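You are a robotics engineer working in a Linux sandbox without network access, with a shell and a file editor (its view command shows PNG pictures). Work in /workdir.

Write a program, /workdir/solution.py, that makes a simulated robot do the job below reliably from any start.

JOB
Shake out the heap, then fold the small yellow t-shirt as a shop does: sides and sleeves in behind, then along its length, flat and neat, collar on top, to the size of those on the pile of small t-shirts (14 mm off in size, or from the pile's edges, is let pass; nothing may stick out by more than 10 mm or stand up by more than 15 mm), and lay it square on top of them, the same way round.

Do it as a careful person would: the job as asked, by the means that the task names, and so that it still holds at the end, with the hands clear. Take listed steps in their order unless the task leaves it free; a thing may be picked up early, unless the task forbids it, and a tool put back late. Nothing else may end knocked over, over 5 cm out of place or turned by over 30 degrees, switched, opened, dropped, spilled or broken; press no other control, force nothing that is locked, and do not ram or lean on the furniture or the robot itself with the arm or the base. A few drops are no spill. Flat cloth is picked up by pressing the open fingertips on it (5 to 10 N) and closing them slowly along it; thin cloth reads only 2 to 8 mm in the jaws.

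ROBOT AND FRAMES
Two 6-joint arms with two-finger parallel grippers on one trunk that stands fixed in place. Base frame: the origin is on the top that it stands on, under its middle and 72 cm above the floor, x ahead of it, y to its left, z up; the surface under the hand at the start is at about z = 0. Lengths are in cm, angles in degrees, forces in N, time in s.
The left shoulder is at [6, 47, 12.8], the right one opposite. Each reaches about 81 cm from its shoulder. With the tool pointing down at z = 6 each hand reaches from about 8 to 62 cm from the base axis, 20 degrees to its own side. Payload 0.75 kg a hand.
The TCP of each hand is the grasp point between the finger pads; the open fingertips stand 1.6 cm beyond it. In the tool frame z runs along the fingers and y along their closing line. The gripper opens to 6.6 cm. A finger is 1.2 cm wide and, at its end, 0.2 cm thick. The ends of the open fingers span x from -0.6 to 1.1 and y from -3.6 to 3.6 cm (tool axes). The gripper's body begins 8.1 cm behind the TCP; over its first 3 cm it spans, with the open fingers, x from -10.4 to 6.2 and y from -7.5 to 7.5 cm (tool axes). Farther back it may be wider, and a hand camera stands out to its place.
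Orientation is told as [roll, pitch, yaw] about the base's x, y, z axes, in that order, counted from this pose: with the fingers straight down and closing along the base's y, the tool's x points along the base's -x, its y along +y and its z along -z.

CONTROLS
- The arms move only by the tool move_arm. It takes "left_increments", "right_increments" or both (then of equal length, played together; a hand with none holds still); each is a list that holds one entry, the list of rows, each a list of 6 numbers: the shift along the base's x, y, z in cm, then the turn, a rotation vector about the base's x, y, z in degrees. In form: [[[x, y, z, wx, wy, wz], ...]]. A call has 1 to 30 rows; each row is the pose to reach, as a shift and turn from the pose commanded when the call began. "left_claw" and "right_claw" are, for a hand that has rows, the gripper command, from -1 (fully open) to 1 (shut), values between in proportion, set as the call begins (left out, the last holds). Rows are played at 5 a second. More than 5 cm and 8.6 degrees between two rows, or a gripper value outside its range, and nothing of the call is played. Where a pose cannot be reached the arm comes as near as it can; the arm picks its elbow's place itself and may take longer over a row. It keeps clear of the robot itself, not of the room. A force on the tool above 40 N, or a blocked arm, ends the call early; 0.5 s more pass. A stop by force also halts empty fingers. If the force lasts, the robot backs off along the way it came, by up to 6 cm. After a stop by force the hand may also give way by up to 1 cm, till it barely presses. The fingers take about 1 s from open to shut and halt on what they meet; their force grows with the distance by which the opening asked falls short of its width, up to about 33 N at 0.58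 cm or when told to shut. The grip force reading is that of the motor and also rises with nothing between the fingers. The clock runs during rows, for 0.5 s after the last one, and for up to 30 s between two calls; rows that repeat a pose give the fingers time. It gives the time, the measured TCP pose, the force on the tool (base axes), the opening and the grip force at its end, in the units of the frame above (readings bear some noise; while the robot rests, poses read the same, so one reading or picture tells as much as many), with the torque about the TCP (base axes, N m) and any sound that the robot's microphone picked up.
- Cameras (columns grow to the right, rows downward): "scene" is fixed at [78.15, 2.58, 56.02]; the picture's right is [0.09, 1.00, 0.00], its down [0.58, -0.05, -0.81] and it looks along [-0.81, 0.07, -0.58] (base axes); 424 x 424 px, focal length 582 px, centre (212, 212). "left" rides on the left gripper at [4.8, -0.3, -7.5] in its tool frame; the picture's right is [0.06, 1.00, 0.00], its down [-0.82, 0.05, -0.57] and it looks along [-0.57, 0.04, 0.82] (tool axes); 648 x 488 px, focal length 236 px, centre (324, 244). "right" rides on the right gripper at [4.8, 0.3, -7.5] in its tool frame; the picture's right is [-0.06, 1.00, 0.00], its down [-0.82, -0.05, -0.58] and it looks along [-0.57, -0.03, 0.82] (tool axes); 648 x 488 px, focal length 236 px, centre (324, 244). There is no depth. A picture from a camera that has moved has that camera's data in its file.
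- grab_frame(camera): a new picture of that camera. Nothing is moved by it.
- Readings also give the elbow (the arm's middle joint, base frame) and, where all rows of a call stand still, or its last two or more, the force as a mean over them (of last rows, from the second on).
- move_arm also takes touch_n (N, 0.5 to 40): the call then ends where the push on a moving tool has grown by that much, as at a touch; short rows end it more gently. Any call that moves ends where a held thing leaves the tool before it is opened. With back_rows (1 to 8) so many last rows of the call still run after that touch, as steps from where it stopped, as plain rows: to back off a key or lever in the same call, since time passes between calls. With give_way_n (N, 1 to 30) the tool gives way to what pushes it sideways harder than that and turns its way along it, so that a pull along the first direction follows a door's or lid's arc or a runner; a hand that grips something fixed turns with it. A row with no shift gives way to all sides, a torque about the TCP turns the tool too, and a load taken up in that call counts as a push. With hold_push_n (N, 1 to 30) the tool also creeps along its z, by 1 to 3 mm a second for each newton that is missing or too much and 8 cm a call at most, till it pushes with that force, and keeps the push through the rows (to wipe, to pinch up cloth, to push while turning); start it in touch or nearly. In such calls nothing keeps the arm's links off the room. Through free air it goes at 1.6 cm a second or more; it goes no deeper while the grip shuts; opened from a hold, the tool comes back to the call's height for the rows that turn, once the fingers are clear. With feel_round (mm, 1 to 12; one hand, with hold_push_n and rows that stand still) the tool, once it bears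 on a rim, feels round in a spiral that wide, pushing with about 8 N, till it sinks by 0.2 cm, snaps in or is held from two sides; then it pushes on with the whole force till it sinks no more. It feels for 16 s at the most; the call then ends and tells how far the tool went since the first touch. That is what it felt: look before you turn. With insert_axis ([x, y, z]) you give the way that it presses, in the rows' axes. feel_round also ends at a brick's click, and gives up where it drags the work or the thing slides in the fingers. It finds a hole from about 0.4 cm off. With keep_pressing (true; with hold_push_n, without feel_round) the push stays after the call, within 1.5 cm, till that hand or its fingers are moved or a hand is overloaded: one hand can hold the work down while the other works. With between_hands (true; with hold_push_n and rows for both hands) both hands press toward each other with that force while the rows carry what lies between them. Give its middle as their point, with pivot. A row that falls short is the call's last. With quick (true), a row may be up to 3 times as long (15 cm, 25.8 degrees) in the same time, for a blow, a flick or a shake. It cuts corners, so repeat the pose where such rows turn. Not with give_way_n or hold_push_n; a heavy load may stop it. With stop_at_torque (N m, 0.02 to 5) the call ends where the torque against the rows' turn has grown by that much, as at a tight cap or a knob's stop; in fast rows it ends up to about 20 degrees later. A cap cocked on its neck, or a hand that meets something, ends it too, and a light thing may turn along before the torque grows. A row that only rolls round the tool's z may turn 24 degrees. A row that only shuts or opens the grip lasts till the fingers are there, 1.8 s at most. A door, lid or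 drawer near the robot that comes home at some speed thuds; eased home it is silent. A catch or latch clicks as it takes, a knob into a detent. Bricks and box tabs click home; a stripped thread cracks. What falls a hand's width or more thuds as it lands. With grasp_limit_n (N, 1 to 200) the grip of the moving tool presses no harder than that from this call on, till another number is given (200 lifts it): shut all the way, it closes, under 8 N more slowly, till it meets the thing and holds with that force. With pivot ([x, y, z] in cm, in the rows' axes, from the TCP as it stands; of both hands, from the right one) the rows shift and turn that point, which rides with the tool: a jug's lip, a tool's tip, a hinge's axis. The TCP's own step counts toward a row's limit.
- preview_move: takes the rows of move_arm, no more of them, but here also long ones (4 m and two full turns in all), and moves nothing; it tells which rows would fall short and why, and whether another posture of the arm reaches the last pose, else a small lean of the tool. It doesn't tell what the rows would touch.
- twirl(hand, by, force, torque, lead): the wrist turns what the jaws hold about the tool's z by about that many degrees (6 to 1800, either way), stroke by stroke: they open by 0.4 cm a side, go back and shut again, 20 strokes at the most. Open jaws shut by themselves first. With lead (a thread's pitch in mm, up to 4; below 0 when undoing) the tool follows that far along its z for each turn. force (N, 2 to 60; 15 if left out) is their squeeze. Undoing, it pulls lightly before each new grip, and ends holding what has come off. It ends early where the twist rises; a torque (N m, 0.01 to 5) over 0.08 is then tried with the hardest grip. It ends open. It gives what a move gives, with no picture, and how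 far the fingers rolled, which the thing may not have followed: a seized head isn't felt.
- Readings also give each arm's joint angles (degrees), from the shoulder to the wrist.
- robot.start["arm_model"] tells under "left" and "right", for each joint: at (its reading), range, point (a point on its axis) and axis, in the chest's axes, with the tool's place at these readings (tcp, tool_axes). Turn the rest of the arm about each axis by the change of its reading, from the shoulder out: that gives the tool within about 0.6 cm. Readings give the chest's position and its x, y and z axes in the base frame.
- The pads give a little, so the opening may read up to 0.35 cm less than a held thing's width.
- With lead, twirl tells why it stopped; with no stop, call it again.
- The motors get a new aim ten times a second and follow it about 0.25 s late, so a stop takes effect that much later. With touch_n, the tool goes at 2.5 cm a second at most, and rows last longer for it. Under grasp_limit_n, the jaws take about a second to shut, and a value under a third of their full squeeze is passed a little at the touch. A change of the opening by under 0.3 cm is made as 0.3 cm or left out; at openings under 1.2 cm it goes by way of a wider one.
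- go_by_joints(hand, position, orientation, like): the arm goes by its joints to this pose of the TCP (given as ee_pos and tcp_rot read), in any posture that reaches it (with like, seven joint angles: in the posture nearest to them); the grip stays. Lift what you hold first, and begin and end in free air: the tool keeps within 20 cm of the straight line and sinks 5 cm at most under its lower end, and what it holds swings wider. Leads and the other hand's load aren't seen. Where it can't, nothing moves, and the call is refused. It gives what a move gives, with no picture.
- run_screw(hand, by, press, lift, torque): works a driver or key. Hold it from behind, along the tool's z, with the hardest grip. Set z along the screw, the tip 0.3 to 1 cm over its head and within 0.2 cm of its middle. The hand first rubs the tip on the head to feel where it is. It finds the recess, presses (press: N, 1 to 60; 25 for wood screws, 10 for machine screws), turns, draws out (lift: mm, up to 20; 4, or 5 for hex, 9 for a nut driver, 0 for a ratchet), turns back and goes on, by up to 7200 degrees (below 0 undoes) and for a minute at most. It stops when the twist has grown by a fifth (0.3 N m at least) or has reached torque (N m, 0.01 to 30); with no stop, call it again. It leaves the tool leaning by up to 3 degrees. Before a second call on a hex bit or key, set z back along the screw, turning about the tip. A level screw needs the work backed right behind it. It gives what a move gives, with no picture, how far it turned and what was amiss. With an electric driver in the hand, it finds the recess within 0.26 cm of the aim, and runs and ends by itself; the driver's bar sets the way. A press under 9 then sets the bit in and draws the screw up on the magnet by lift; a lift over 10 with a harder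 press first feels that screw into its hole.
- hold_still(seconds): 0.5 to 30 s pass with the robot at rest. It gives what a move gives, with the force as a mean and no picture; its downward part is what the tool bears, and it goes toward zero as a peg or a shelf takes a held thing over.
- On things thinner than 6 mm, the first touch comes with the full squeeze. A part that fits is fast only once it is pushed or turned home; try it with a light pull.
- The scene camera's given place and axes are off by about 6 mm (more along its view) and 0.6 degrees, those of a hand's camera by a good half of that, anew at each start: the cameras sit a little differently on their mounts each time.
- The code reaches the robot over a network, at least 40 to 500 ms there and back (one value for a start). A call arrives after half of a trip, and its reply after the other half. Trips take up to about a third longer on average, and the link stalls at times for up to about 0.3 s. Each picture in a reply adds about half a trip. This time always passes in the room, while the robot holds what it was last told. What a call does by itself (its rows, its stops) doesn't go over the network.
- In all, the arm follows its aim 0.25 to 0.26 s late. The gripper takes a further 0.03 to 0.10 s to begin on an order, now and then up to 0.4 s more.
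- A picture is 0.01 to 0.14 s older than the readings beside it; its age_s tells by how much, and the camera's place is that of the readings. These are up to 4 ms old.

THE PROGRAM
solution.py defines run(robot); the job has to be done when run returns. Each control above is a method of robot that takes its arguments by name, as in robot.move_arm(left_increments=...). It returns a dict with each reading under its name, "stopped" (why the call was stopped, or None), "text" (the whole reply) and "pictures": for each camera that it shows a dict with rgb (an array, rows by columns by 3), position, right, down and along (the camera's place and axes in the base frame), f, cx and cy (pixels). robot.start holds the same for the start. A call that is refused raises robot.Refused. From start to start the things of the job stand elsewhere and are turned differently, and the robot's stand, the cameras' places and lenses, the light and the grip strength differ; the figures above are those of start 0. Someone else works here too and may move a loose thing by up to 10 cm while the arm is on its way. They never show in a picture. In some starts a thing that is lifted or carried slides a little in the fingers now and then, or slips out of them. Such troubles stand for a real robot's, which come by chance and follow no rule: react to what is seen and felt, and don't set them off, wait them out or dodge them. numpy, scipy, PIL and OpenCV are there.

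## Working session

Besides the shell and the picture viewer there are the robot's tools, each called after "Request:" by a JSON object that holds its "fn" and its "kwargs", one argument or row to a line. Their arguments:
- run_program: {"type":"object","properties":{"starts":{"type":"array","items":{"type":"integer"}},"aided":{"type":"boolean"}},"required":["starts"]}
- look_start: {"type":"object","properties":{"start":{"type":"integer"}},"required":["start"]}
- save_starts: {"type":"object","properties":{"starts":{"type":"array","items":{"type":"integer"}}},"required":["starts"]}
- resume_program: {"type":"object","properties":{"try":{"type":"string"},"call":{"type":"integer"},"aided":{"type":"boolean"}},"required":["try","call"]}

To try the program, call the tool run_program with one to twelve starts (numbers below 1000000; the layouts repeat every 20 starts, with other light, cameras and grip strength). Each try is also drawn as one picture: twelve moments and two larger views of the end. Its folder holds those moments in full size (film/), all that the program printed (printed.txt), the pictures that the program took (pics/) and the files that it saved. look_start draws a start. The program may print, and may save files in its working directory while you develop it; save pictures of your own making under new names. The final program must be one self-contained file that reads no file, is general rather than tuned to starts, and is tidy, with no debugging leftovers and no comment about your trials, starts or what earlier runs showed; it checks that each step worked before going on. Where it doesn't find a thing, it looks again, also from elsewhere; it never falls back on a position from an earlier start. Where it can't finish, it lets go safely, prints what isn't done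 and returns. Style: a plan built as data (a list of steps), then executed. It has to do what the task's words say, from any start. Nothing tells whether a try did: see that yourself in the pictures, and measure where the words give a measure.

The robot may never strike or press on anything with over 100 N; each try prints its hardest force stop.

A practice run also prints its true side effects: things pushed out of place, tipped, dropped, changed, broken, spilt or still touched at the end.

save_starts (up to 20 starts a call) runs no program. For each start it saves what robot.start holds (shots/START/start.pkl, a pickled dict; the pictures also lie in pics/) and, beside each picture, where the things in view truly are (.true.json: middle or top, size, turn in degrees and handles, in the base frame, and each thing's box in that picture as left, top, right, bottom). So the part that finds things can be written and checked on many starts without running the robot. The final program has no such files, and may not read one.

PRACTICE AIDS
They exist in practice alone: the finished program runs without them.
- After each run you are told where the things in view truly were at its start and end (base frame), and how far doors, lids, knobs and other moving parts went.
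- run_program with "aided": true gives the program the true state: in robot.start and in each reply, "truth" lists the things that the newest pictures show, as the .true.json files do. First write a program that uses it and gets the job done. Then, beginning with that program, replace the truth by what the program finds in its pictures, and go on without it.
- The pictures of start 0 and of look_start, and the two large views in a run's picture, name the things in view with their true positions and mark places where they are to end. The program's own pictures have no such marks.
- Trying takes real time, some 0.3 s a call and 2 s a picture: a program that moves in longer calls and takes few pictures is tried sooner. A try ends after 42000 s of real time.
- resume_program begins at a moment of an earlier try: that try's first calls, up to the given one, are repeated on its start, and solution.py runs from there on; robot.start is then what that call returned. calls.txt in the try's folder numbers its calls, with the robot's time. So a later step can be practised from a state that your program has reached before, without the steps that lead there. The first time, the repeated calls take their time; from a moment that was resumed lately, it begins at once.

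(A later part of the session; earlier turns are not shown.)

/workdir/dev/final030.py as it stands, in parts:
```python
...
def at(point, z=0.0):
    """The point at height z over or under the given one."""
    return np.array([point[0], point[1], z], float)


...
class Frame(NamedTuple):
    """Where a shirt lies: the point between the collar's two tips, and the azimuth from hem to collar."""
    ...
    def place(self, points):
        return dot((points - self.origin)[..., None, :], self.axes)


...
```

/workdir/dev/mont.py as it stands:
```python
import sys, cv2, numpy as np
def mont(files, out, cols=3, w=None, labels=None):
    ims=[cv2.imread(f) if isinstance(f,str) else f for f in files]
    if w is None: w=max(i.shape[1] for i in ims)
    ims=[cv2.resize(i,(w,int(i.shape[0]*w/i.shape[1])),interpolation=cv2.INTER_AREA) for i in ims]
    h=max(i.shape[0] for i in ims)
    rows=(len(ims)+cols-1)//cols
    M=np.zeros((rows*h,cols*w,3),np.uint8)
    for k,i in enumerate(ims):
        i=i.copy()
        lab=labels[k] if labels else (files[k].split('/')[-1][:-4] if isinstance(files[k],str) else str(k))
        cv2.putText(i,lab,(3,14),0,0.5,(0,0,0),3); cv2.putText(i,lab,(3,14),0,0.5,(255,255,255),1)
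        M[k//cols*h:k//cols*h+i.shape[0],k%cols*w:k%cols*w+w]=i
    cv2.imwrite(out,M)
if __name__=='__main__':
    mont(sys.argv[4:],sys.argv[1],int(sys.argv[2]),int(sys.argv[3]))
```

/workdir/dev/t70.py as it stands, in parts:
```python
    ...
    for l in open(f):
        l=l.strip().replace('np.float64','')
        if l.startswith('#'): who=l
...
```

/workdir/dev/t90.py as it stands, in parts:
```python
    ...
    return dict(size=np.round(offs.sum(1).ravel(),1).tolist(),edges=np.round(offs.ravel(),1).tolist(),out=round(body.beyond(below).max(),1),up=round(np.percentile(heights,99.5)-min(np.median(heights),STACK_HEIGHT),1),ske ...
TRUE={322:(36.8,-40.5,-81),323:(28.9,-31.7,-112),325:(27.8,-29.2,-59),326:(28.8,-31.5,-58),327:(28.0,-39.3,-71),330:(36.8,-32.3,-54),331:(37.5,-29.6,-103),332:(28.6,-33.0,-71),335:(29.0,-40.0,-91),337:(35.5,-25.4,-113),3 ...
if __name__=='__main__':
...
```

Request:
{"fn": "run_program", "kwargs": {
  "starts": [322,323,325,326,327,330,331,332,333,335,337,338]
}}

```text
start 322: the program ran to its end; ended at 980 s after 605 calls; force stops 0; side effects: none; picture: runs/030_start322/film.png
truly, at the start (base frame, cm): small yellow t-shirt middle [35.2, 7.4, 2.1], its own corners (two of the hem, then the upper outer ends) [[25.3, 8.2, 0.2], [29.2, 4.8, 2.2], [33.6, -4.8, 0.3], [41.0, 15.5, 0.1]], the middle of its top edge [37.5, -1.5, 0.8], 26% lying open; folded white t-shirt middle [33.8, -41.1, 3.0], turned -75.0 degrees; folded pink t-shirt middle [34.1, -41.3, 1.0], turned -77.0 degrees
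truly, at the end (base frame, cm): small yellow t-shirt middle [36.1, -40.8, 5.2], its own corners (two of the hem, then the upper outer ends) [[42.1, -33.2, 4.7], [42.1, -40.1, 5.0], [40.3, -40.8, 5.6], [39.3, -38.6, 4.8]], the middle of its top edge [45.1, -39.6, 4.3], 30% lying open; folded white t-shirt middle [36.8, -40.5, 3.0], turned -81.0 degrees; top towel arm middle [71.7, 31.3, 35.0], turned to 12.0 degrees (shut 0.0, open 122.0)
truly, parts that move: lowest towel arm turns from 0 (shut) to 122 (open) degrees: 42 at the start, 42 to 42 on the way, 42 at the end; top towel arm turns from 0 (shut) to 122 (open) degrees: 12 at the start, 12 to 12 on the way, 12 at the end; second towel arm turns from 0 (shut) to 122 (open) degrees: 77 at the start, 77 to 77 on the way, 77 at the end
Could not pat the shirt flat and neat: the folded shirt is 15 mm off in size
Could not shake the shirt out and lay it face up: stopped in row 1 (right hand): the held thing left the tool; the commanded pose is now the measured one
Could not shake the shirt out and lay it face up: the cloth is not in the fingers
Could not shake the shirt out and lay it face up: the cloth is not in the fingers
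Could not pat the shirt flat and neat: the folded shirt stands up by 16 mm
Could not shake the shirt out and lay it face up: stopped in row 1 (left hand): the held thing left the tool; the commanded pose is now the measured one
The shirt lies folded on the pile.

start 323: the program ran to its end; ended at 1035 s after 559 calls; force stops 0; side effects: none; picture: runs/030_start323/film.png
truly, at the start (base frame, cm): small yellow t-shirt middle [35.6, 7.0, 2.1], its own corners (two of the hem, then the upper outer ends) [[40.4, -1.7, 0.2], [41.1, 3.5, 2.2], [46.6, 12.5, 0.3], [25.6, 7.3, 0.1]], the middle of its top edge [41.7, 13.8, 0.8], 27% lying open; folded white t-shirt middle [28.0, -32.2, 3.0], turned -97.0 degrees; folded pink t-shirt middle [28.3, -32.5, 1.0], turned -99.0 degrees
truly, at the end (base frame, cm): small yellow t-shirt middle [28.3, -31.6, 5.4], its own corners (two of the hem, then the upper outer ends) [[34.3, -29.6, 5.4], [31.5, -38.1, 4.2], [31.1, -30.4, 4.8], [31.4, -35.4, 5.7]], the middle of its top edge [36.2, -36.3, 4.3], 29% lying open; folded white t-shirt middle [28.9, -31.7, 3.0], turned -112.0 degrees; folded pink t-shirt middle [29.3, -31.7, 1.0], turned -115.0 degrees
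truly, parts that move: lowest towel arm turns from 0 (shut) to 122 (open) degrees: 42 at the start, 42 to 42 on the way, 42 at the end; top towel arm turns from 0 (shut) to 122 (open) degrees: 12 at the start, 12 to 12 on the way, 12 at the end; second towel arm turns from 0 (shut) to 122 (open) degrees: 77 at the start, 77 to 77 on the way, 77 at the end
Could not pat the shirt flat and neat: the folded shirt is 14 mm off in size
Could not look the finished pile over: the folded shirt is 15 mm off the pile's edge
The shirt lies folded on the pile.

start 325: the program ran to its end; ended at 337 s after 176 calls; force stops 0; side effects: none; picture: runs/030_start325/film.png
truly, at the start (base frame, cm): small yellow t-shirt middle [35.2, 7.4, 2.1], its own corners (two of the hem, then the upper outer ends) [[25.3, 8.2, 0.2], [29.2, 4.8, 2.2], [33.6, -4.8, 0.3], [41.0, 15.5, 0.1]], the middle of its top edge [37.4, -1.5, 0.8], 26% lying open; folded white t-shirt middle [28.9, -29.0, 3.0], turned -58.0 degrees; folded pink t-shirt middle [29.3, -29.1, 1.0], turned -59.0 degrees; top towel arm middle [71.7, 31.3, 35.0], turned to 12.0 degrees (shut 0.0, open 122.0); glass cloth middle [74.2, 21.5, 16.1], its own corners [[80.5, 31.3, 5.9], [66.7, 13.7, 5.7], [67.9, 12.6, 6.0], [82.0, 29.5, 6.0]], 13% lying open; lowest towel arm middle [76.5, 24.4, 26.0], turned to 42.0 degrees (shut 0.0, open 122.0)
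truly, at the end (base frame, cm): small yellow t-shirt middle [26.9, -29.8, 5.2], its own corners (two of the hem, then the upper outer ends) [[31.0, -23.1, 4.7], [34.2, -30.3, 4.4], [29.2, -27.4, 4.5], [30.3, -26.5, 5.3]], the middle of its top edge [35.2, -25.7, 4.2], 29% lying open; folded white t-shirt middle [27.8, -29.2, 3.0], turned -59.0 degrees; folded pink t-shirt middle [27.8, -29.0, 1.0], turned -59.0 degrees
truly, parts that move: top towel arm turns from 0 (shut) to 122 (open) degrees: 12 at the start, 12 to 12 on the way, 12 at the end; lowest towel arm turns from 0 (shut) to 122 (open) degrees: 42 at the start, 42 to 42 on the way, 42 at the end
The shirt lies folded on the pile.

start 326: the program ran to its end; ended at 948 s after 612 calls; force stops 0; side effects: none; picture: runs/030_start326/film.png
truly, at the start (base frame, cm): small yellow t-shirt middle [35.8, 7.2, 2.1], its own corners (two of the hem, then the upper outer ends) [[45.7, 6.8, 0.2], [41.7, 10.0, 2.2], [36.9, 19.5, 0.3], [30.3, -1.1, 0.1]], the middle of its top edge [33.2, 16.0, 0.8], 26% lying open; folded white t-shirt middle [30.0, -31.6, 3.0], turned -59.0 degrees; folded pink t-shirt middle [30.4, -31.6, 1.0], turned -60.0 degrees
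truly, at the end (base frame, cm): small yellow t-shirt middle [28.5, -31.8, 5.4], its own corners (two of the hem, then the upper outer ends) [[31.1, -25.0, 4.3], [34.2, -31.5, 4.8], [30.1, -28.6, 4.8], [30.5, -27.3, 5.0]], the middle of its top edge [36.2, -26.5, 4.3], 29% lying open; folded white t-shirt middle [28.8, -31.5, 3.0], turned -58.0 degrees; folded pink t-shirt middle [28.8, -31.4, 1.0], turned -58.0 degrees
truly, parts that move: lowest towel arm turns from 0 (shut) to 122 (open) degrees: 42 at the start, 42 to 42 on the way, 42 at the end; top towel arm turns from 0 (shut) to 122 (open) degrees: 12 at the start, 12 to 12 on the way, 12 at the end; second towel arm turns from 0 (shut) to 122 (open) degrees: 77 at the start, 77 to 77 on the way, 77 at the end
Could not pat the shirt flat and neat: the folded shirt stands up by 15 mm
Could not pat the shirt flat and neat: the folded shirt is 16 mm off in size and stands up by 16 mm
Could not shake the shirt out and lay it face up: stopped in row 1 (right hand): the held thing left the tool; the commanded pose is now the measured one
Could not shake the shirt out and lay it face up: the cloth is not in the fingers
The shirt lies folded on the pile.

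start 327: the program ran to its end; ended at 314 s after 211 calls; force stops 0; side effects: none; picture: runs/030_start327/film.png
truly, at the start (base frame, cm): small yellow t-shirt middle [35.6, 7.0, 2.1], its own corners (two of the hem, then the upper outer ends) [[40.2, -1.8, 0.2], [41.0, 3.4, 2.2], [46.7, 12.2, 0.3], [25.6, 7.5, 0.1]], the middle of its top edge [41.8, 13.7, 0.8], 27% lying open; folded white t-shirt middle [25.7, -41.2, 3.0], turned -72.0 degrees; folded pink t-shirt middle [26.1, -41.4, 1.0], turned -74.0 degrees
truly, at the end (base frame, cm): small yellow t-shirt middle [27.5, -39.1, 5.3], its own corners (two of the hem, then the upper outer ends) [[32.9, -34.6, 4.6], [34.5, -39.5, 4.4], [28.5, -36.8, 4.7], [30.3, -38.2, 5.5]], the middle of its top edge [36.5, -37.1, 4.2], 29% lying open; folded white t-shirt middle [28.0, -39.3, 3.0], turned -71.0 degrees; folded pink t-shirt middle [28.0, -39.1, 1.0], turned -72.0 degrees; top towel arm middle [71.7, 31.3, 35.0], turned to 12.0 degrees (shut 0.0, open 122.0)
truly, parts that move: lowest towel arm turns from 0 (shut) to 122 (open) degrees: 42 at the start, 42 to 42 on the way, 42 at the end; top towel arm turns from 0 (shut) to 122 (open) degrees: 12 at the start, 12 to 12 on the way, 12 at the end
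The shirt lies folded on the pile.

start 330: the program ran to its end; ended at 1996 s after 1085 calls; force stops 1, the hardest at 62 N; side effects: none; picture: runs/030_start330/film.png
truly, at the start (base frame, cm): small yellow t-shirt middle [35.4, 7.5, 2.1], its own corners (two of the hem, then the upper outer ends) [[29.2, 15.3, 0.2], [29.4, 10.1, 2.2], [25.4, 0.4, 0.3], [45.2, 8.9, 0.1]], the middle of its top edge [30.5, -0.2, 0.8], 27% lying open; folded white t-shirt middle [36.2, -32.7, 3.0], turned -53.0 degrees; folded pink t-shirt middle [36.6, -32.8, 1.0], turned -55.0 degrees; glass cloth middle [74.2, 21.5, 16.1], its own corners [[80.5, 31.3, 5.9], [66.7, 13.7, 5.7], [67.9, 12.6, 6.0], [82.0, 29.5, 6.0]], 13% lying open
truly, at the end (base frame, cm): small yellow t-shirt middle [36.2, -33.2, 5.3], its own corners (two of the hem, then the upper outer ends) [[38.2, -26.8, 4.7], [43.5, -31.7, 4.6], [39.5, -30.0, 4.5], [36.1, -28.9, 5.5]], the middle of its top edge [44.0, -28.6, 4.2], 28% lying open; folded white t-shirt middle [36.8, -32.3, 3.0], turned -54.0 degrees; folded pink t-shirt middle [36.9, -32.2, 1.0], turned -55.0 degrees
truly, parts that move: lowest towel arm turns from 0 (shut) to 122 (open) degrees: 42 at the start, 42 to 42 on the way, 42 at the end; top towel arm turns from 0 (shut) to 122 (open) degrees: 12 at the start, 12 to 12 on the way, 12 at the end; second towel arm turns from 0 (shut) to 122 (open) degrees: 77 at the start, 77 to 77 on the way, 77 at the end
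Could not pat the shirt flat and neat: the folded shirt stands up by 15 mm
Could not shake the shirt out and lay it face up: stopped in row 7 (right hand): the force on the tool passed its limit at 62 N (the readings are from after the stop); the commanded pose is now the measured one
Could not pat the shirt flat and neat: the folded shirt is 21 mm off in size and sticks out by 9 mm
Could not pat the shirt flat and neat: the folded shirt sticks out by 10 mm
Could not pat the shirt flat and neat: the folded shirt is 18 mm off in size and sticks out by 12 mm
Could not shake the shirt out and lay it face up: stopped in row 1 (left hand): the held thing left the tool; the commanded pose is now the measured one
The shirt lies folded on the pile.

start 331: the program ran to its end; ended at 278 s after 139 calls; force stops 0; side effects: none; picture: runs/030_start331/film.png
truly, at the start (base frame, cm): small yellow t-shirt middle [35.3, 7.4, 2.1], its own corners (two of the hem, then the upper outer ends) [[25.7, 10.1, 0.2], [28.9, 6.0, 2.2], [31.3, -4.2, 0.3], [42.5, 14.3, 0.1]], the middle of its top edge [35.8, -1.7, 0.8], 27% lying open; folded white t-shirt middle [36.9, -30.6, 3.0], turned -96.0 degrees; folded pink t-shirt middle [37.1, -30.9, 1.0], turned -97.0 degrees
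truly, at the end (base frame, cm): small yellow t-shirt middle [36.6, -29.7, 5.3], its own corners (two of the hem, then the upper outer ends) [[43.3, -29.1, 5.1], [41.4, -33.5, 4.8], [38.3, -31.1, 5.0], [41.0, -28.5, 4.8]], the middle of its top edge [45.8, -31.8, 4.2], 30% lying open; folded white t-shirt middle [37.5, -29.6, 3.0], turned -103.0 degrees; folded pink t-shirt middle [38.0, -29.6, 1.0], turned -104.0 degrees
truly, parts that move: lowest towel arm turns from 0 (shut) to 122 (open) degrees: 42 at the start, 42 to 42 on the way, 42 at the end; second towel arm turns from 0 (shut) to 122 (open) degrees: 77 at the start, 77 to 77 on the way, 77 at the end; top towel arm turns from 0 (shut) to 122 (open) degrees: 12 at the start, 12 to 12 on the way, 12 at the end
The shirt lies folded on the pile.

start 332: the program ran to its end; ended at 889 s after 528 calls; force stops 0; side effects: none; picture: runs/030_start332/film.png
truly, at the start (base frame, cm): small yellow t-shirt middle [35.7, 7.5, 2.1], its own corners (two of the hem, then the upper outer ends) [[40.8, 16.0, 0.2], [36.0, 14.0, 2.2], [25.5, 14.3, 0.3], [40.5, -1.2, 0.1]], the middle of its top edge [26.7, 9.4, 0.8], 27% lying open; folded white t-shirt middle [29.1, -32.9, 3.0], turned -71.0 degrees; folded pink t-shirt middle [29.5, -33.1, 1.0], turned -72.0 degrees; top towel arm middle [71.7, 31.3, 35.0], turned to 12.0 degrees (shut 0.0, open 122.0); glass cloth middle [74.2, 21.5, 16.1], its own corners [[80.5, 31.3, 5.9], [66.7, 13.7, 5.7], [67.9, 12.6, 6.0], [82.0, 29.5, 6.0]], 13% lying open; lowest towel arm middle [76.5, 24.4, 26.0], turned to 42.0 degrees (shut 0.0, open 122.0)
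truly, at the end (base frame, cm): small yellow t-shirt middle [27.7, -33.4, 5.3], its own corners (two of the hem, then the upper outer ends) [[33.2, -29.0, 4.7], [34.4, -36.6, 5.1], [31.6, -32.9, 5.4], [27.8, -27.4, 5.2]], the middle of its top edge [36.2, -30.2, 4.2], 29% lying open; folded white t-shirt middle [28.6, -33.0, 3.0], turned -71.0 degrees
truly, parts that move: top towel arm turns from 0 (shut) to 122 (open) degrees: 12 at the start, 12 to 12 on the way, 12 at the end; lowest towel arm turns from 0 (shut) to 122 (open) degrees: 42 at the start, 42 to 42 on the way, 42 at the end; second towel arm turns from 0 (shut) to 122 (open) degrees: 77 at the start, 77 to 77 on the way, 77 at the end
Could not pat the shirt flat and neat: the folded shirt is 16 mm off in size
Could not shake the shirt out and lay it face up: the shirt is no longer where it was seen
Could not pat the shirt flat and neat: the folded shirt stands up by 16 mm
Could not shake the shirt out and lay it face up: stopped in row 4 (right hand): the held thing left the tool; the commanded pose is now the measured one
The shirt lies folded on the pile.

start 333: the program ran to its end; ended at 247 s after 152 calls; force stops 0; side effects: none; picture: runs/030_start333/film.png
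truly, at the start (base frame, cm): small yellow t-shirt middle [35.5, 7.0, 2.1], its own corners (two of the hem, then the upper outer ends) [[38.2, -2.5, 0.2], [40.1, 2.3, 2.2], [47.5, 9.8, 0.3], [25.9, 9.6, 0.1]], the middle of its top edge [43.0, 12.2, 0.8], 27% lying open; folded white t-shirt middle [36.2, -42.6, 3.0], turned -97.0 degrees
truly, at the end (base frame, cm): small yellow t-shirt middle [37.4, -40.9, 5.4], its own corners (two of the hem, then the upper outer ends) [[45.3, -38.0, 4.6], [42.3, -45.7, 4.5], [41.5, -42.5, 4.5], [40.5, -40.5, 5.7]], the middle of its top edge [46.4, -42.9, 4.3], 28% lying open; top towel arm middle [71.7, 31.3, 35.0], turned to 12.0 degrees (shut 0.0, open 122.0)
truly, parts that move: lowest towel arm turns from 0 (shut) to 122 (open) degrees: 42 at the start, 42 to 42 on the way, 42 at the end; top towel arm turns from 0 (shut) to 122 (open) degrees: 12 at the start, 12 to 12 on the way, 12 at the end
The shirt lies folded on the pile.

start 335: the program ran to its end; ended at 2515 s after 1527 calls; force stops 0; side effects: none; picture: runs/030_start335/film.png
truly, at the start (base frame, cm): small yellow t-shirt middle [35.7, 7.2, 2.1], its own corners (two of the hem, then the upper outer ends) [[45.2, 4.1, 0.2], [42.2, 8.3, 2.2], [40.0, 18.7, 0.3], [28.3, 0.5, 0.1]], the middle of its top edge [35.6, 16.3, 0.8], 26% lying open; folded white t-shirt middle [29.2, -41.0, 3.0], turned -91.0 degrees; folded pink t-shirt middle [29.5, -41.3, 1.0], turned -92.0 degrees
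truly, at the end (base frame, cm): small yellow t-shirt middle [27.8, -40.2, 5.4], its own corners (two of the hem, then the upper outer ends) [[33.6, -36.1, 4.3], [33.1, -42.6, 4.8], [29.1, -41.6, 5.1], [30.9, -38.4, 4.6]], the middle of its top edge [37.4, -40.9, 4.2], 29% lying open; folded white t-shirt middle [29.0, -40.0, 3.0], turned -91.0 degrees
truly, parts that move: lowest towel arm turns from 0 (shut) to 122 (open) degrees: 42 at the start, 42 to 42 on the way, 42 at the end; top towel arm turns from 0 (shut) to 122 (open) degrees: 12 at the start, 12 to 12 on the way, 12 at the end; second towel arm turns from 0 (shut) to 122 (open) degrees: 77 at the start, 77 to 77 on the way, 77 at the end
Could not pat the shirt flat and neat: the folded shirt is 23 mm off in size and is 14 mm off the pile's edge and sticks out by 11 mm
Could not fold the other side and its sleeve in behind: the shirt does not lie flat with its sides in
Could not pat the shirt flat and neat: the folded shirt is 20 mm off in size and is 14 mm off the pile's edge and sticks out by 11 mm
Could not shake the shirt out and lay it face up: stopped in row 5 (left hand): the held thing left the tool; the commanded pose is now the measured one
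Could not shake the shirt out and lay it face up: stopped in row 2 (left hand): the held thing left the tool; the commanded pose is now the measured one
Could not fold the other side and its sleeve in behind: the shirt does not lie flat with its sides in
Could not pat the shirt flat and neat: the folded shirt is 33 mm off in size and is 18 mm off the pile's edge
Could not shake the shirt out and lay it face up: stopped in row 1 (right hand): the held thing left the tool; the commanded pose is now the measured one
Could not pat the shirt flat and neat: the folded shirt is 31 mm off in size and is 16 mm off the pile's edge and sticks out by 11 mm
Could not look the finished pile over: the folded shirt sticks out by 14 mm
The shirt lies folded on the pile.

start 337: the program ran to its end; ended at 273 s after 162 calls; force stops 0; side effects: none; picture: runs/030_start337/film.png
truly, at the start (base frame, cm): small yellow t-shirt middle [35.3, 7.5, 2.1], its own corners (two of the hem, then the upper outer ends) [[27.9, 14.2, 0.2], [29.0, 9.1, 2.2], [26.7, -1.2, 0.3], [44.8, 10.5, 0.1]], the middle of its top edge [31.8, -0.9, 0.8], 27% lying open; folded white t-shirt middle [35.3, -25.9, 3.0], turned -122.0 degrees; folded pink t-shirt middle [35.4, -26.3, 1.0], turned -123.0 degrees
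truly, at the end (base frame, cm): small yellow t-shirt middle [35.1, -24.7, 5.3], its own corners (two of the hem, then the upper outer ends) [[43.0, -23.6, 4.9], [40.8, -28.5, 4.9], [39.8, -23.4, 4.8], [37.7, -26.5, 5.7]], the middle of its top edge [43.4, -28.1, 4.4], 29% lying open; folded white t-shirt middle [35.5, -25.4, 3.0], turned -113.0 degrees; folded pink t-shirt middle [36.0, -25.2, 1.0], turned -114.0 degrees
truly, parts that move: lowest towel arm turns from 0 (shut) to 122 (open) degrees: 42 at the start, 42 to 42 on the way, 42 at the end; top towel arm turns from 0 (shut) to 122 (open) degrees: 12 at the start, 12 to 12 on the way, 12 at the end
Could not shake the shirt out and lay it face up: the cloth is not in the fingers
The shirt lies folded on the pile.

start 338: the program ran to its end; ended at 209 s after 139 calls; force stops 0; side effects: none; picture: runs/030_start338/film.png
truly, at the start (base frame, cm): small yellow t-shirt middle [35.2, 7.4, 2.1], its own corners (two of the hem, then the upper outer ends) [[25.3, 7.5, 0.2], [29.4, 4.3, 2.2], [34.5, -4.9, 0.3], [40.4, 15.9, 0.1]], the middle of its top edge [38.1, -1.3, 0.8], 27% lying open; folded white t-shirt middle [34.7, -31.8, 3.0], turned -89.0 degrees; folded pink t-shirt middle [35.1, -32.0, 1.0], turned -90.0 degrees; glass cloth middle [74.2, 21.5, 16.1], its own corners [[80.5, 31.3, 5.9], [66.7, 13.7, 5.7], [67.9, 12.6, 6.0], [82.0, 29.5, 6.0]], 13% lying open; lowest towel arm middle [76.5, 24.4, 26.0], turned to 42.0 degrees (shut 0.0, open 122.0)
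truly, at the end (base frame, cm): small yellow t-shirt middle [35.0, -31.1, 5.3], its own corners (two of the hem, then the upper outer ends) [[41.2, -28.0, 5.4], [41.2, -34.6, 4.8], [37.7, -29.7, 4.6], [39.4, -29.3, 4.6]], the middle of its top edge [43.9, -32.4, 4.3], 29% lying open; folded white t-shirt middle [36.0, -31.2, 3.0], turned -97.0 degrees; folded pink t-shirt middle [36.3, -31.2, 1.0], turned -98.0 degrees
truly, parts that move: lowest towel arm turns from 0 (shut) to 122 (open) degrees: 42 at the start, 42 to 42 on the way, 42 at the end; second towel arm turns from 0 (shut) to 122 (open) degrees: 77 at the start, 77 to 77 on the way, 77 at the end; top towel arm turns from 0 (shut) to 122 (open) degrees: 12 at the start, 12 to 12 on the way, 12 at the end
The shirt lies folded on the pile.
```

```bash
cd /workdir && cmp solution.py dev/final030.py && echo same && cd dev && python3 - <<'EOF'
s=open('t90.py').read()
if '322:' not in s:
    s=s.replace("TRUE={280:","TRUE={322:(36.8,-40.5,-81),323:(28.9,-31.7,-112),325:(27.8,-29.2,-59),326:(28.8,-31.5,-58),327:(28.0,-39.3,-71),330:(36.8,-32.3,-54),331:(37.5,-29.6,-103),332:(28.6,-33.0,-71),335:(29.0,-40.0,-91),337:(35.5,-25.4,-113),338:(36.0,-31.2,-97),280:")
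    open('t90.py','w').write(s)
EOF
OMP_NUM_THREADS=1 timeout 560 python3 t90.py 030 | sed 's/np.float64//g'
python3 - <<'EOF'
from t90 import *
Y={322:(36.1,-40.8),323:(28.3,-31.6),325:(26.9,-29.8),326:(28.5,-31.8),327:(27.5,-39.1),330:(36.2,-33.2),331:(36.6,-29.7),332:(27.7,-33.4),335:(27.8,-40.2),337:(35.1,-24.7),338:(35.0,-31.1)}
N={322:(45.1,-39.6),323:(36.2,-36.3),325:(35.2,-25.7),326:(36.2,-26.5),327:(36.5,-37.1),330:(44,-28.6),331:(45.8,-31.8),332:(36.2,-30.2),335:(37.4,-40.9),337:(43.4,-28.1),338:(43.9,-32.4)}
for n,y in Y.items():
    x,yy,yaw=TRUE[n]; F=Frame(at((x,yy)),yaw+90); print(n,'true middle (left, down)',np.round(F.place(at(y)),1),'nape',np.round(F.place(at(N[n])),1))
EOF
```

```text
same
322 {'size': [1.0, 1.2, -0.1, 0.4], 'edges': [0.3, 1.0, 0.7, 0.2, -0.4, 0.6, 0.3, -0.1], 'out': (0.6), 'up': (1.2), 'skew': (0.7)} []
323 {'size': [0.5, 0.5, -0.4, -0.2], 'edges': [-0.2, -0.7, 0.7, 1.1, -0.6, -0.9, 0.1, 0.7], 'out': (0.5), 'up': (1.1), 'skew': (-1.6)} []
325 {'size': [-0.4, 0.8, -1.1, 0.4], 'edges': [-0.7, 0.3, 0.4, 0.5, -1.1, 0.0, -0.0, 0.4], 'out': (0.4), 'up': (0.8), 'skew': (0.3)} []
326 {'size': [0.4, 0.6, -1.0, 0.1], 'edges': [0.4, -0.9, -0.1, 1.4, -0.8, -1.3, -0.2, 1.3], 'out': (0.7), 'up': (1.5), 'skew': (4.2)} []
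327 {'size': [-0.1, 0.8, -0.6, 0.5], 'edges': [1.2, 0.1, -1.3, 0.7, 0.8, -0.1, -1.4, 0.7], 'out': (0.4), 'up': (0.7), 'skew': (0.8)} []
330 {'size': [-0.6, 0.9, -1.3, 0.3], 'edges': [-0.9, 1.2, 0.3, -0.3, -1.3, 0.9, 0.0, -0.6], 'out': (0.3), 'up': (1.4), 'skew': (0.4)} []
331 {'size': [0.6, 0.9, -0.6, 0.5], 'edges': [0.7, 0.2, -0.1, 0.7, -0.2, -0.1, -0.4, 0.6], 'out': (0.6), 'up': (1.1), 'skew': (3.1)} []
332 {'size': [0.3, 0.7, -0.6, -0.0], 'edges': [-0.6, 0.8, 0.9, -0.1, -1.0, 0.7, 0.4, -0.7], 'out': (0.5), 'up': (1.3), 'skew': (-4.5)} []
333 {'size': [-0.6, 0.9, -1.2, 0.3], 'edges': [-0.2, 0.3, -0.4, 0.6, -0.6, -0.1, -0.6, 0.5], 'out': (0.4), 'up': (0.9), 'skew': (-0.0)} []
335 {'size': [0.4, 1.3, -0.9, 1.0], 'edges': [-0.3, 1.0, 0.6, 0.3, -0.7, 0.7, -0.2, 0.3], 'out': (0.5), 'up': (1.0), 'skew': (-2.0)} []
337 {'size': [0.7, 0.9, -0.6, 0.2], 'edges': [1.2, 0.3, -0.5, 0.6, 0.2, -0.0, -0.8, 0.2], 'out': (0.8), 'up': (0.9), 'skew': (2.5)} []
338 {'size': [-0.1, 0.6, -0.7, 0.1], 'edges': [-1.0, 0.9, 0.9, -0.3, -1.4, 0.5, 0.7, -0.5], 'out': (0.3), 'up': (1.1), 'skew': (0.4)} []
322 true middle (left, down) [-0.2  0.7] nape [-0.4 -8.3]
323 true middle (left, down) [-0.1  0.6] nape [-1.5 -8.5]
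325 true middle (left, down) [-0.1  1.1] nape [-0.8 -8.1]
326 true middle (left, down) [-0.1  0.4] nape [ 0.3 -8.9]
327 true middle (left, down) [0.4 0.4] nape [-0.7 -8.8]
330 true middle (left, down) [-0.4  1. ] nape [-1.2 -8. ]
331 true middle (left, down) [-0.3  0.9] nape [-0.3 -8.6]
332 true middle (left, down) [-0.1  1. ] nape [ 0.2 -8.1]
335 true middle (left, down) [-0.2  1.2] nape [-0.8 -8.4]
337 true middle (left, down) [0.5 0.6] nape [ 0.6 -8.3]
338 true middle (left, down) [-0.  1.] nape [-0.2 -8. ]
```

View /workdir/view/a.jpg

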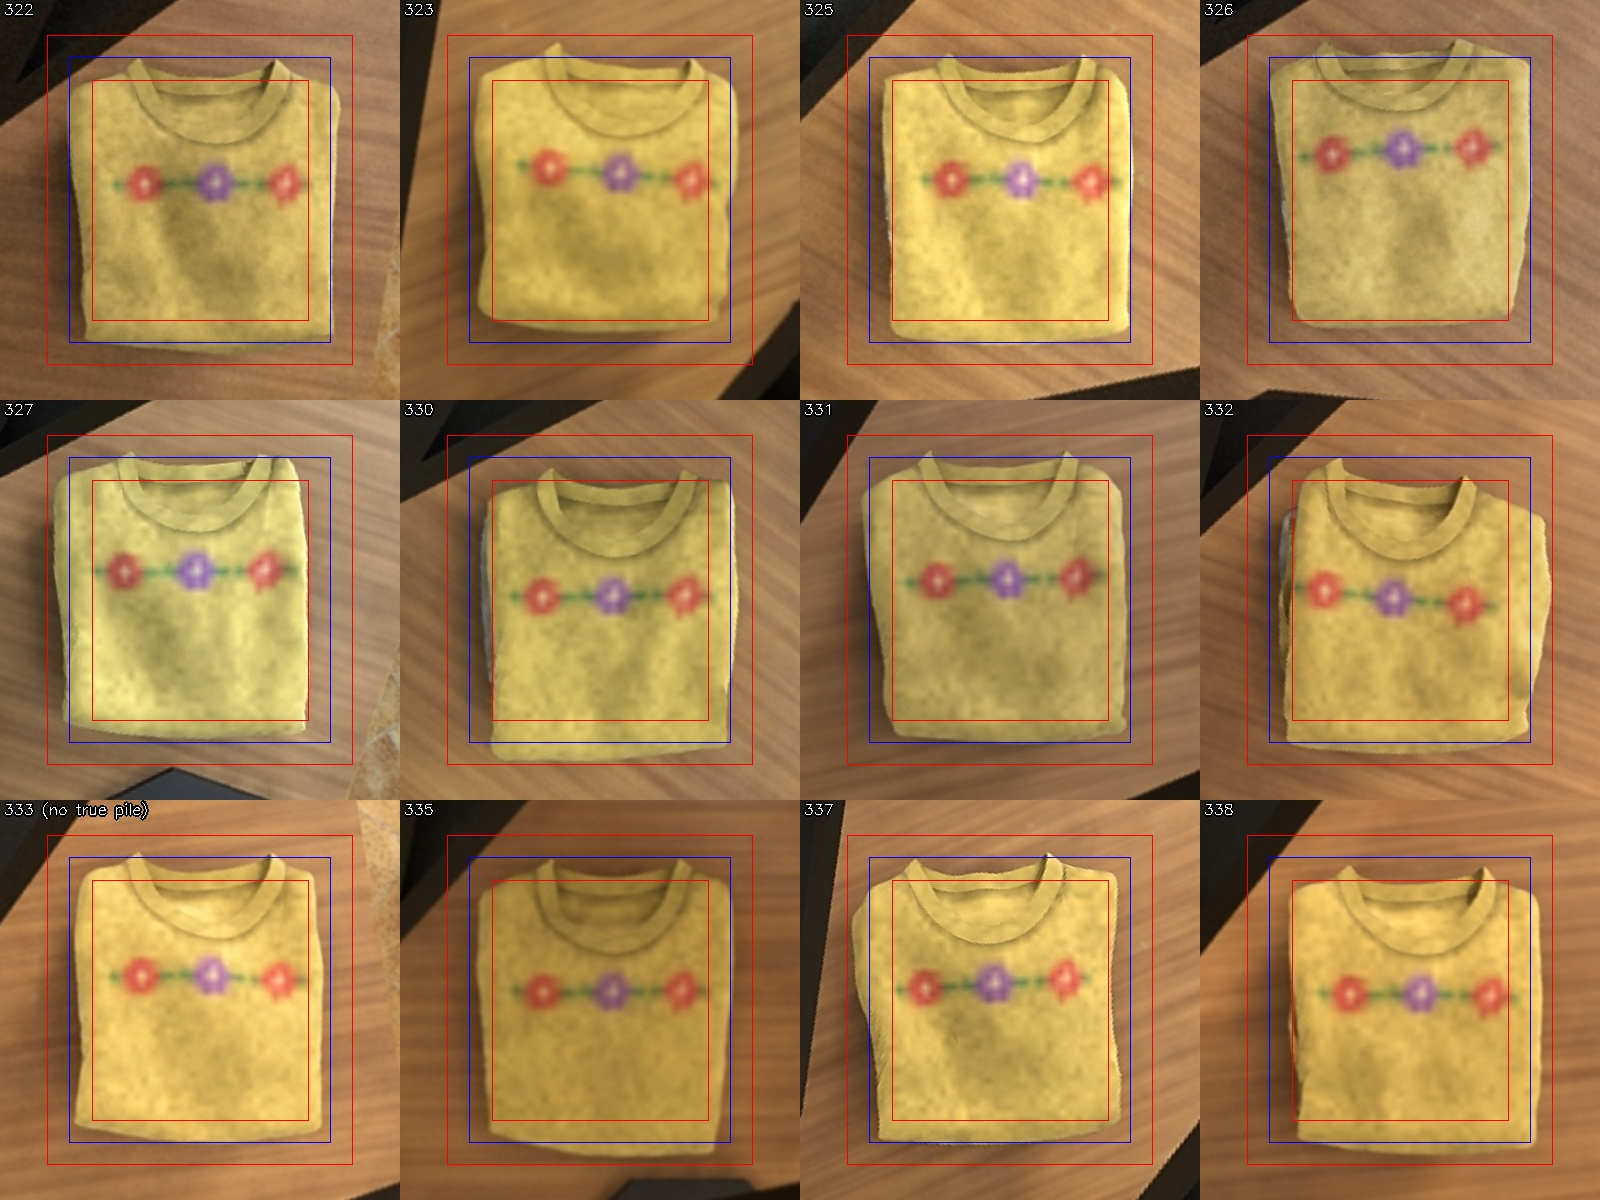

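```bash
cd /workdir && cmp solution.py dev/final030.py && echo same && wc solution.py && ls runs | tail -15 && grep -n -i "force\|stop" runs/030_start330/printed.txt | head -20; grep -n -i "stop" runs/030_start330/calls.txt | head
```

```text
same
 1682 10356 85261 solution.py
028_start299
029_start304
029_start314
030_start322
030_start323
030_start325
030_start326
030_start327
030_start330
030_start331
030_start332
030_start333
030_start335
030_start337
030_start338
2:Could not shake the shirt out and lay it face up: stopped in row 7 (right hand): the force on the tool passed its limit at 62 N (the readings are from after the stop); the commanded pose is now the measured one
6:Could not shake the shirt out and lay it face up: stopped in row 1 (left hand): the held thing left the tool; the commanded pose is now the measured one
```

```bash
cd /workdir && cat runs/030_start330/printed.txt | head -80; ls runs/030_start330; cat dev/t98.py
```

```text
Could not pat the shirt flat and neat: the folded shirt stands up by 15 mm
Could not shake the shirt out and lay it face up: stopped in row 7 (right hand): the force on the tool passed its limit at 62 N (the readings are from after the stop); the commanded pose is now the measured one
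Could not pat the shirt flat and neat: the folded shirt is 21 mm off in size and sticks out by 9 mm
Could not pat the shirt flat and neat: the folded shirt sticks out by 10 mm
Could not pat the shirt flat and neat: the folded shirt is 18 mm off in size and sticks out by 12 mm
Could not shake the shirt out and lay it face up: stopped in row 1 (left hand): the held thing left the tool; the commanded pose is now the measured one
The shirt lies folded on the pile.
calls.txt
film
film.png
pics
printed.txt
solution.py
from mont import mont
import cv2,sys,glob
run=sys.argv[1]; ims=[];labs=[]
for n in sys.argv[2:]:
    f=glob.glob(f'/workdir/runs/{run}/pics/{n}_*.png')[0]; im=cv2.imread(f); ims.append(cv2.resize(im,(648,488))); labs.append(f.split('/')[-1])
mont(ims,'/workdir/view/a.jpg',4,440,labs)
```

```bash
cd /workdir && wc -l runs/030_start330/calls.txt && cut -c1-220 runs/030_start330/calls.txt | head -5; ls runs/030_start330/pics | head; ls runs/030_start330/pics | wc -l; grep -n "def " solution.py
```

```text
1085 runs/030_start330/calls.txt
1 1.7 s move_arm
2 2.1 s grab_frame
3 2.6 s grab_frame
4 4.8 s move_arm
5 5.1 s grab_frame
000_left.json
000_left.png
000_right.json
000_right.png
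000_scene.json
000_scene.png
002_left.json
002_left.png
003_right.json
003_right.png
624
30:def norm(v):
34:def unit(v):
38:def dot(a, b):
42:def cross(a, b):
46:def at(point, z=0.0):
51:def heading(degrees):
56:def azimuth(v):
60:def wrap(degrees):
64:def turn(vector):
69:def turn_between(a, b):
73:def attitude(yaw, lean=0.0, toward=None):
84:    def tcp(self):
87:    def shifted(self, by):
90:    def toward(self, other, part):
95:def outward(hand, point):
100:def joint_lines(hand, pose):
113:def bends(hand, pose):
120:def displaced(lines, offsets, point, rot):
136:def arm_balls(hand, pose):
143:def room_between(poses):
148:def wrist_roll(hand, pose):
153:def in_reach(hand, pose, spare=1.0):
184:def blur(image, sigma):
188:def disc(radius):
192:def grown(mask, radius):
196:def shrunk(mask, radius):
200:def largest(mask):
208:    def __init__(self, camera, picture, reading=None, gap=FULL_GAP, table_colour=None):
218:    def _sort_colours(self, known):
243:    def correct(self, error):
247:    def open_pixels(self):
257:    def rays(self, pixels):
261:    def spots(self, pixels, z=0.0):
265:    def pixels(self, points):
269:    def sample(self, image, points):
275:def feature_matches(views):
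297:def grain_map(view):
306:def grain_matches(views, search, half=14):
335:def fit_camera_errors(views):
337:    def errors(scaled):
340:    def off_line(a, b, pairs):
346:    def off_spot(a, b, rows):
350:    def misfit(scaled):
382:def spaced(stations, step, turn_step):
395:    def __init__(self, robot):
403:    def reading(self, hand):
407:    def pose(self, hand):
411:    def gap(self, hand):
414:    def look(self, camera, picture=None):
422:    def led(self, hand, pose, offsets=0):
425:    def steer(self, hand, pose):
432:    def play(self, paths, gaps=None, **options):
454:    def take_stock(self, *hands, sag=0.0):
460:    def move(self, *stations, gaps=None, step=4.0, rest=0):
484:    def axes(self):
487:    def point(self, place, side=1):
490:    def place(self, points):
497:def paced(loop, smoothing):
510:    def __init__(self, mask, seen):
524:    def corners(self):
526:        def bend(reach):
543:def on_map(values, points):
548:def seen_from(view, pixels, z, region=True):
553:def common(patches):
563:    def __init__(self, views, z=0.3, region=True):
568:    def loose_ends(self):
585:    def hem_likeness(self, a, b):
596:    def __init__(self, patch, frame, pattern=PATTERN):
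618:    def near(self, place, side, radius):
623:def best_match(patch):
650:    def frame(self):
653:    def beyond(self, points):
658:def fit_box(patch, up):
660:    def box(values):
677:def sheet(across, down, pace=CELL):
682:def flowers(view, ground, grid):
690:def flowers_face_up(cloth, frame):
695:def front_faces_away(view, left, right):
710:def pile_in(view):
712:    def collar_likeness(frame):
731:def stack_in(views, place):
737:def surface(views, frame):
751:def from_above(cloth):
758:def faults(cloth, pile, spare):
798:def corner_grip(corner):
802:def wish(tip, spin=0.0, lean=0.0, toward=0.0):
807:def strain(hand, stance, wishes):
813:def holds(hand, grip, wishes):
827:def above(pose):
831:def eased(station, before=None):
848:def passable(start, end):
857:def midway(hand, start, end):
864:def way(start, end, halvings=3):
874:def route_poses(start, stances, wishes):
889:def choose_hold(grips, route):
912:def viewpoints(target, slant, bearing, distance=30):
923:def outline_shift(patch, closer, point):
940:    def __init__(self, robot):
944:    def park(self):
951:    def survey(self, z=0.3):
955:    def look_from(self, target, slant, bearing):
963:    def take(self, cloth, hold, floor=0.0, flat=True):
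985:    def go(self, *stations, **options):
989:    def check_hold(self):
993:    def carry(self, wishes, **options):
999:    def let_go(self, brush=None, gap=3.0):
1012:    def put_down(self):
1052:    def after(self, part=1.0):
1058:    def touch(self, part, back):
1066:def push_poses(push):
1069:        def pose(part, back, z):
1074:        def fits(pose):
1087:def room_for(pile, shirt):
1092:def crowding(pile):
1097:def next_push(pile, misfit, shirt, barred):
1099:    def costs(pile):
1104:    def possible(push):
1120:def out_of_hand(pile):
1126:def unhandiness(pile):
1133:def hindrance(pile):
1138:def displacement(pile, home):
1154:    def line(self):
1176:    def __init__(self, grips, drop, span=None):
1181:    def held(self, middle, z, line, slack=0.0, lean=0.0, toward=0.0):
1185:    def lift(self, middle=MIDDLE, line=90):
1191:    def lay(self, lay):
1199:def showing_places(hang, stances, scene):
1216:def extent(patch, frame, axis, where, band=1.0):
1225:def hem_rolled(patch, frame):
1229:def crease(side, down):
1233:def side_grips(patch, frame, side):
1241:def side_route(grips, frame, goal, side):
1243:    def wishes(grip):
1256:def length_route(span, fold, pile):
1258:    def station(frame, down, z, lean=0.0, tuck=TUCK):
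1271:def pat_route(pile, height):
1279:def square_route(pile, depth):
1281:    def station(out, down, z):
1306:    def __init__(self, robot):
1312:    def take(self, *arguments, **options):
1316:    def look_over(self):
1335:    def shake_out(self):
1361:    def likely_hems(self, cloth, ends, match, face_up):
1373:    def hang_by_hem(self, cloth, corners, known):
1377:        def route(shares):
1403:    def shake_by_ends(self, cloth, ends):
1405:        def promise(pair):
1409:        def route(shares):
1431:    def draw_taut(self, hang):
1442:    def draw_in(self, cloth):
1448:        def route(shares):
1466:    def check_folds(self):
1481:    def fold_side(self, side):
1485:        def route(grips):
1498:    def level_hands(self):
1504:    def fold_onto_pile(self):
1533:    def pat_flat(self, height):
1540:    def square_sides(self, depth):
1547:    def neaten(self):
1556:    def reject(self, amiss):
1563:    def pile_under(self, stack):
1569:    def pile_near(self, place, sight):
1576:    def find_pile(self):
1586:    def slide_pile(self, there, misfit, shirt=None):
1604:    def fetch_pile(self):
1610:    def set_pile_aside(self):
1614:    def return_pile(self):
1619:    def clear_pile(self):
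1630:    def measure_stack(self, spare=0.0):
1642:    def report(self):
1667:def run(robot):
```

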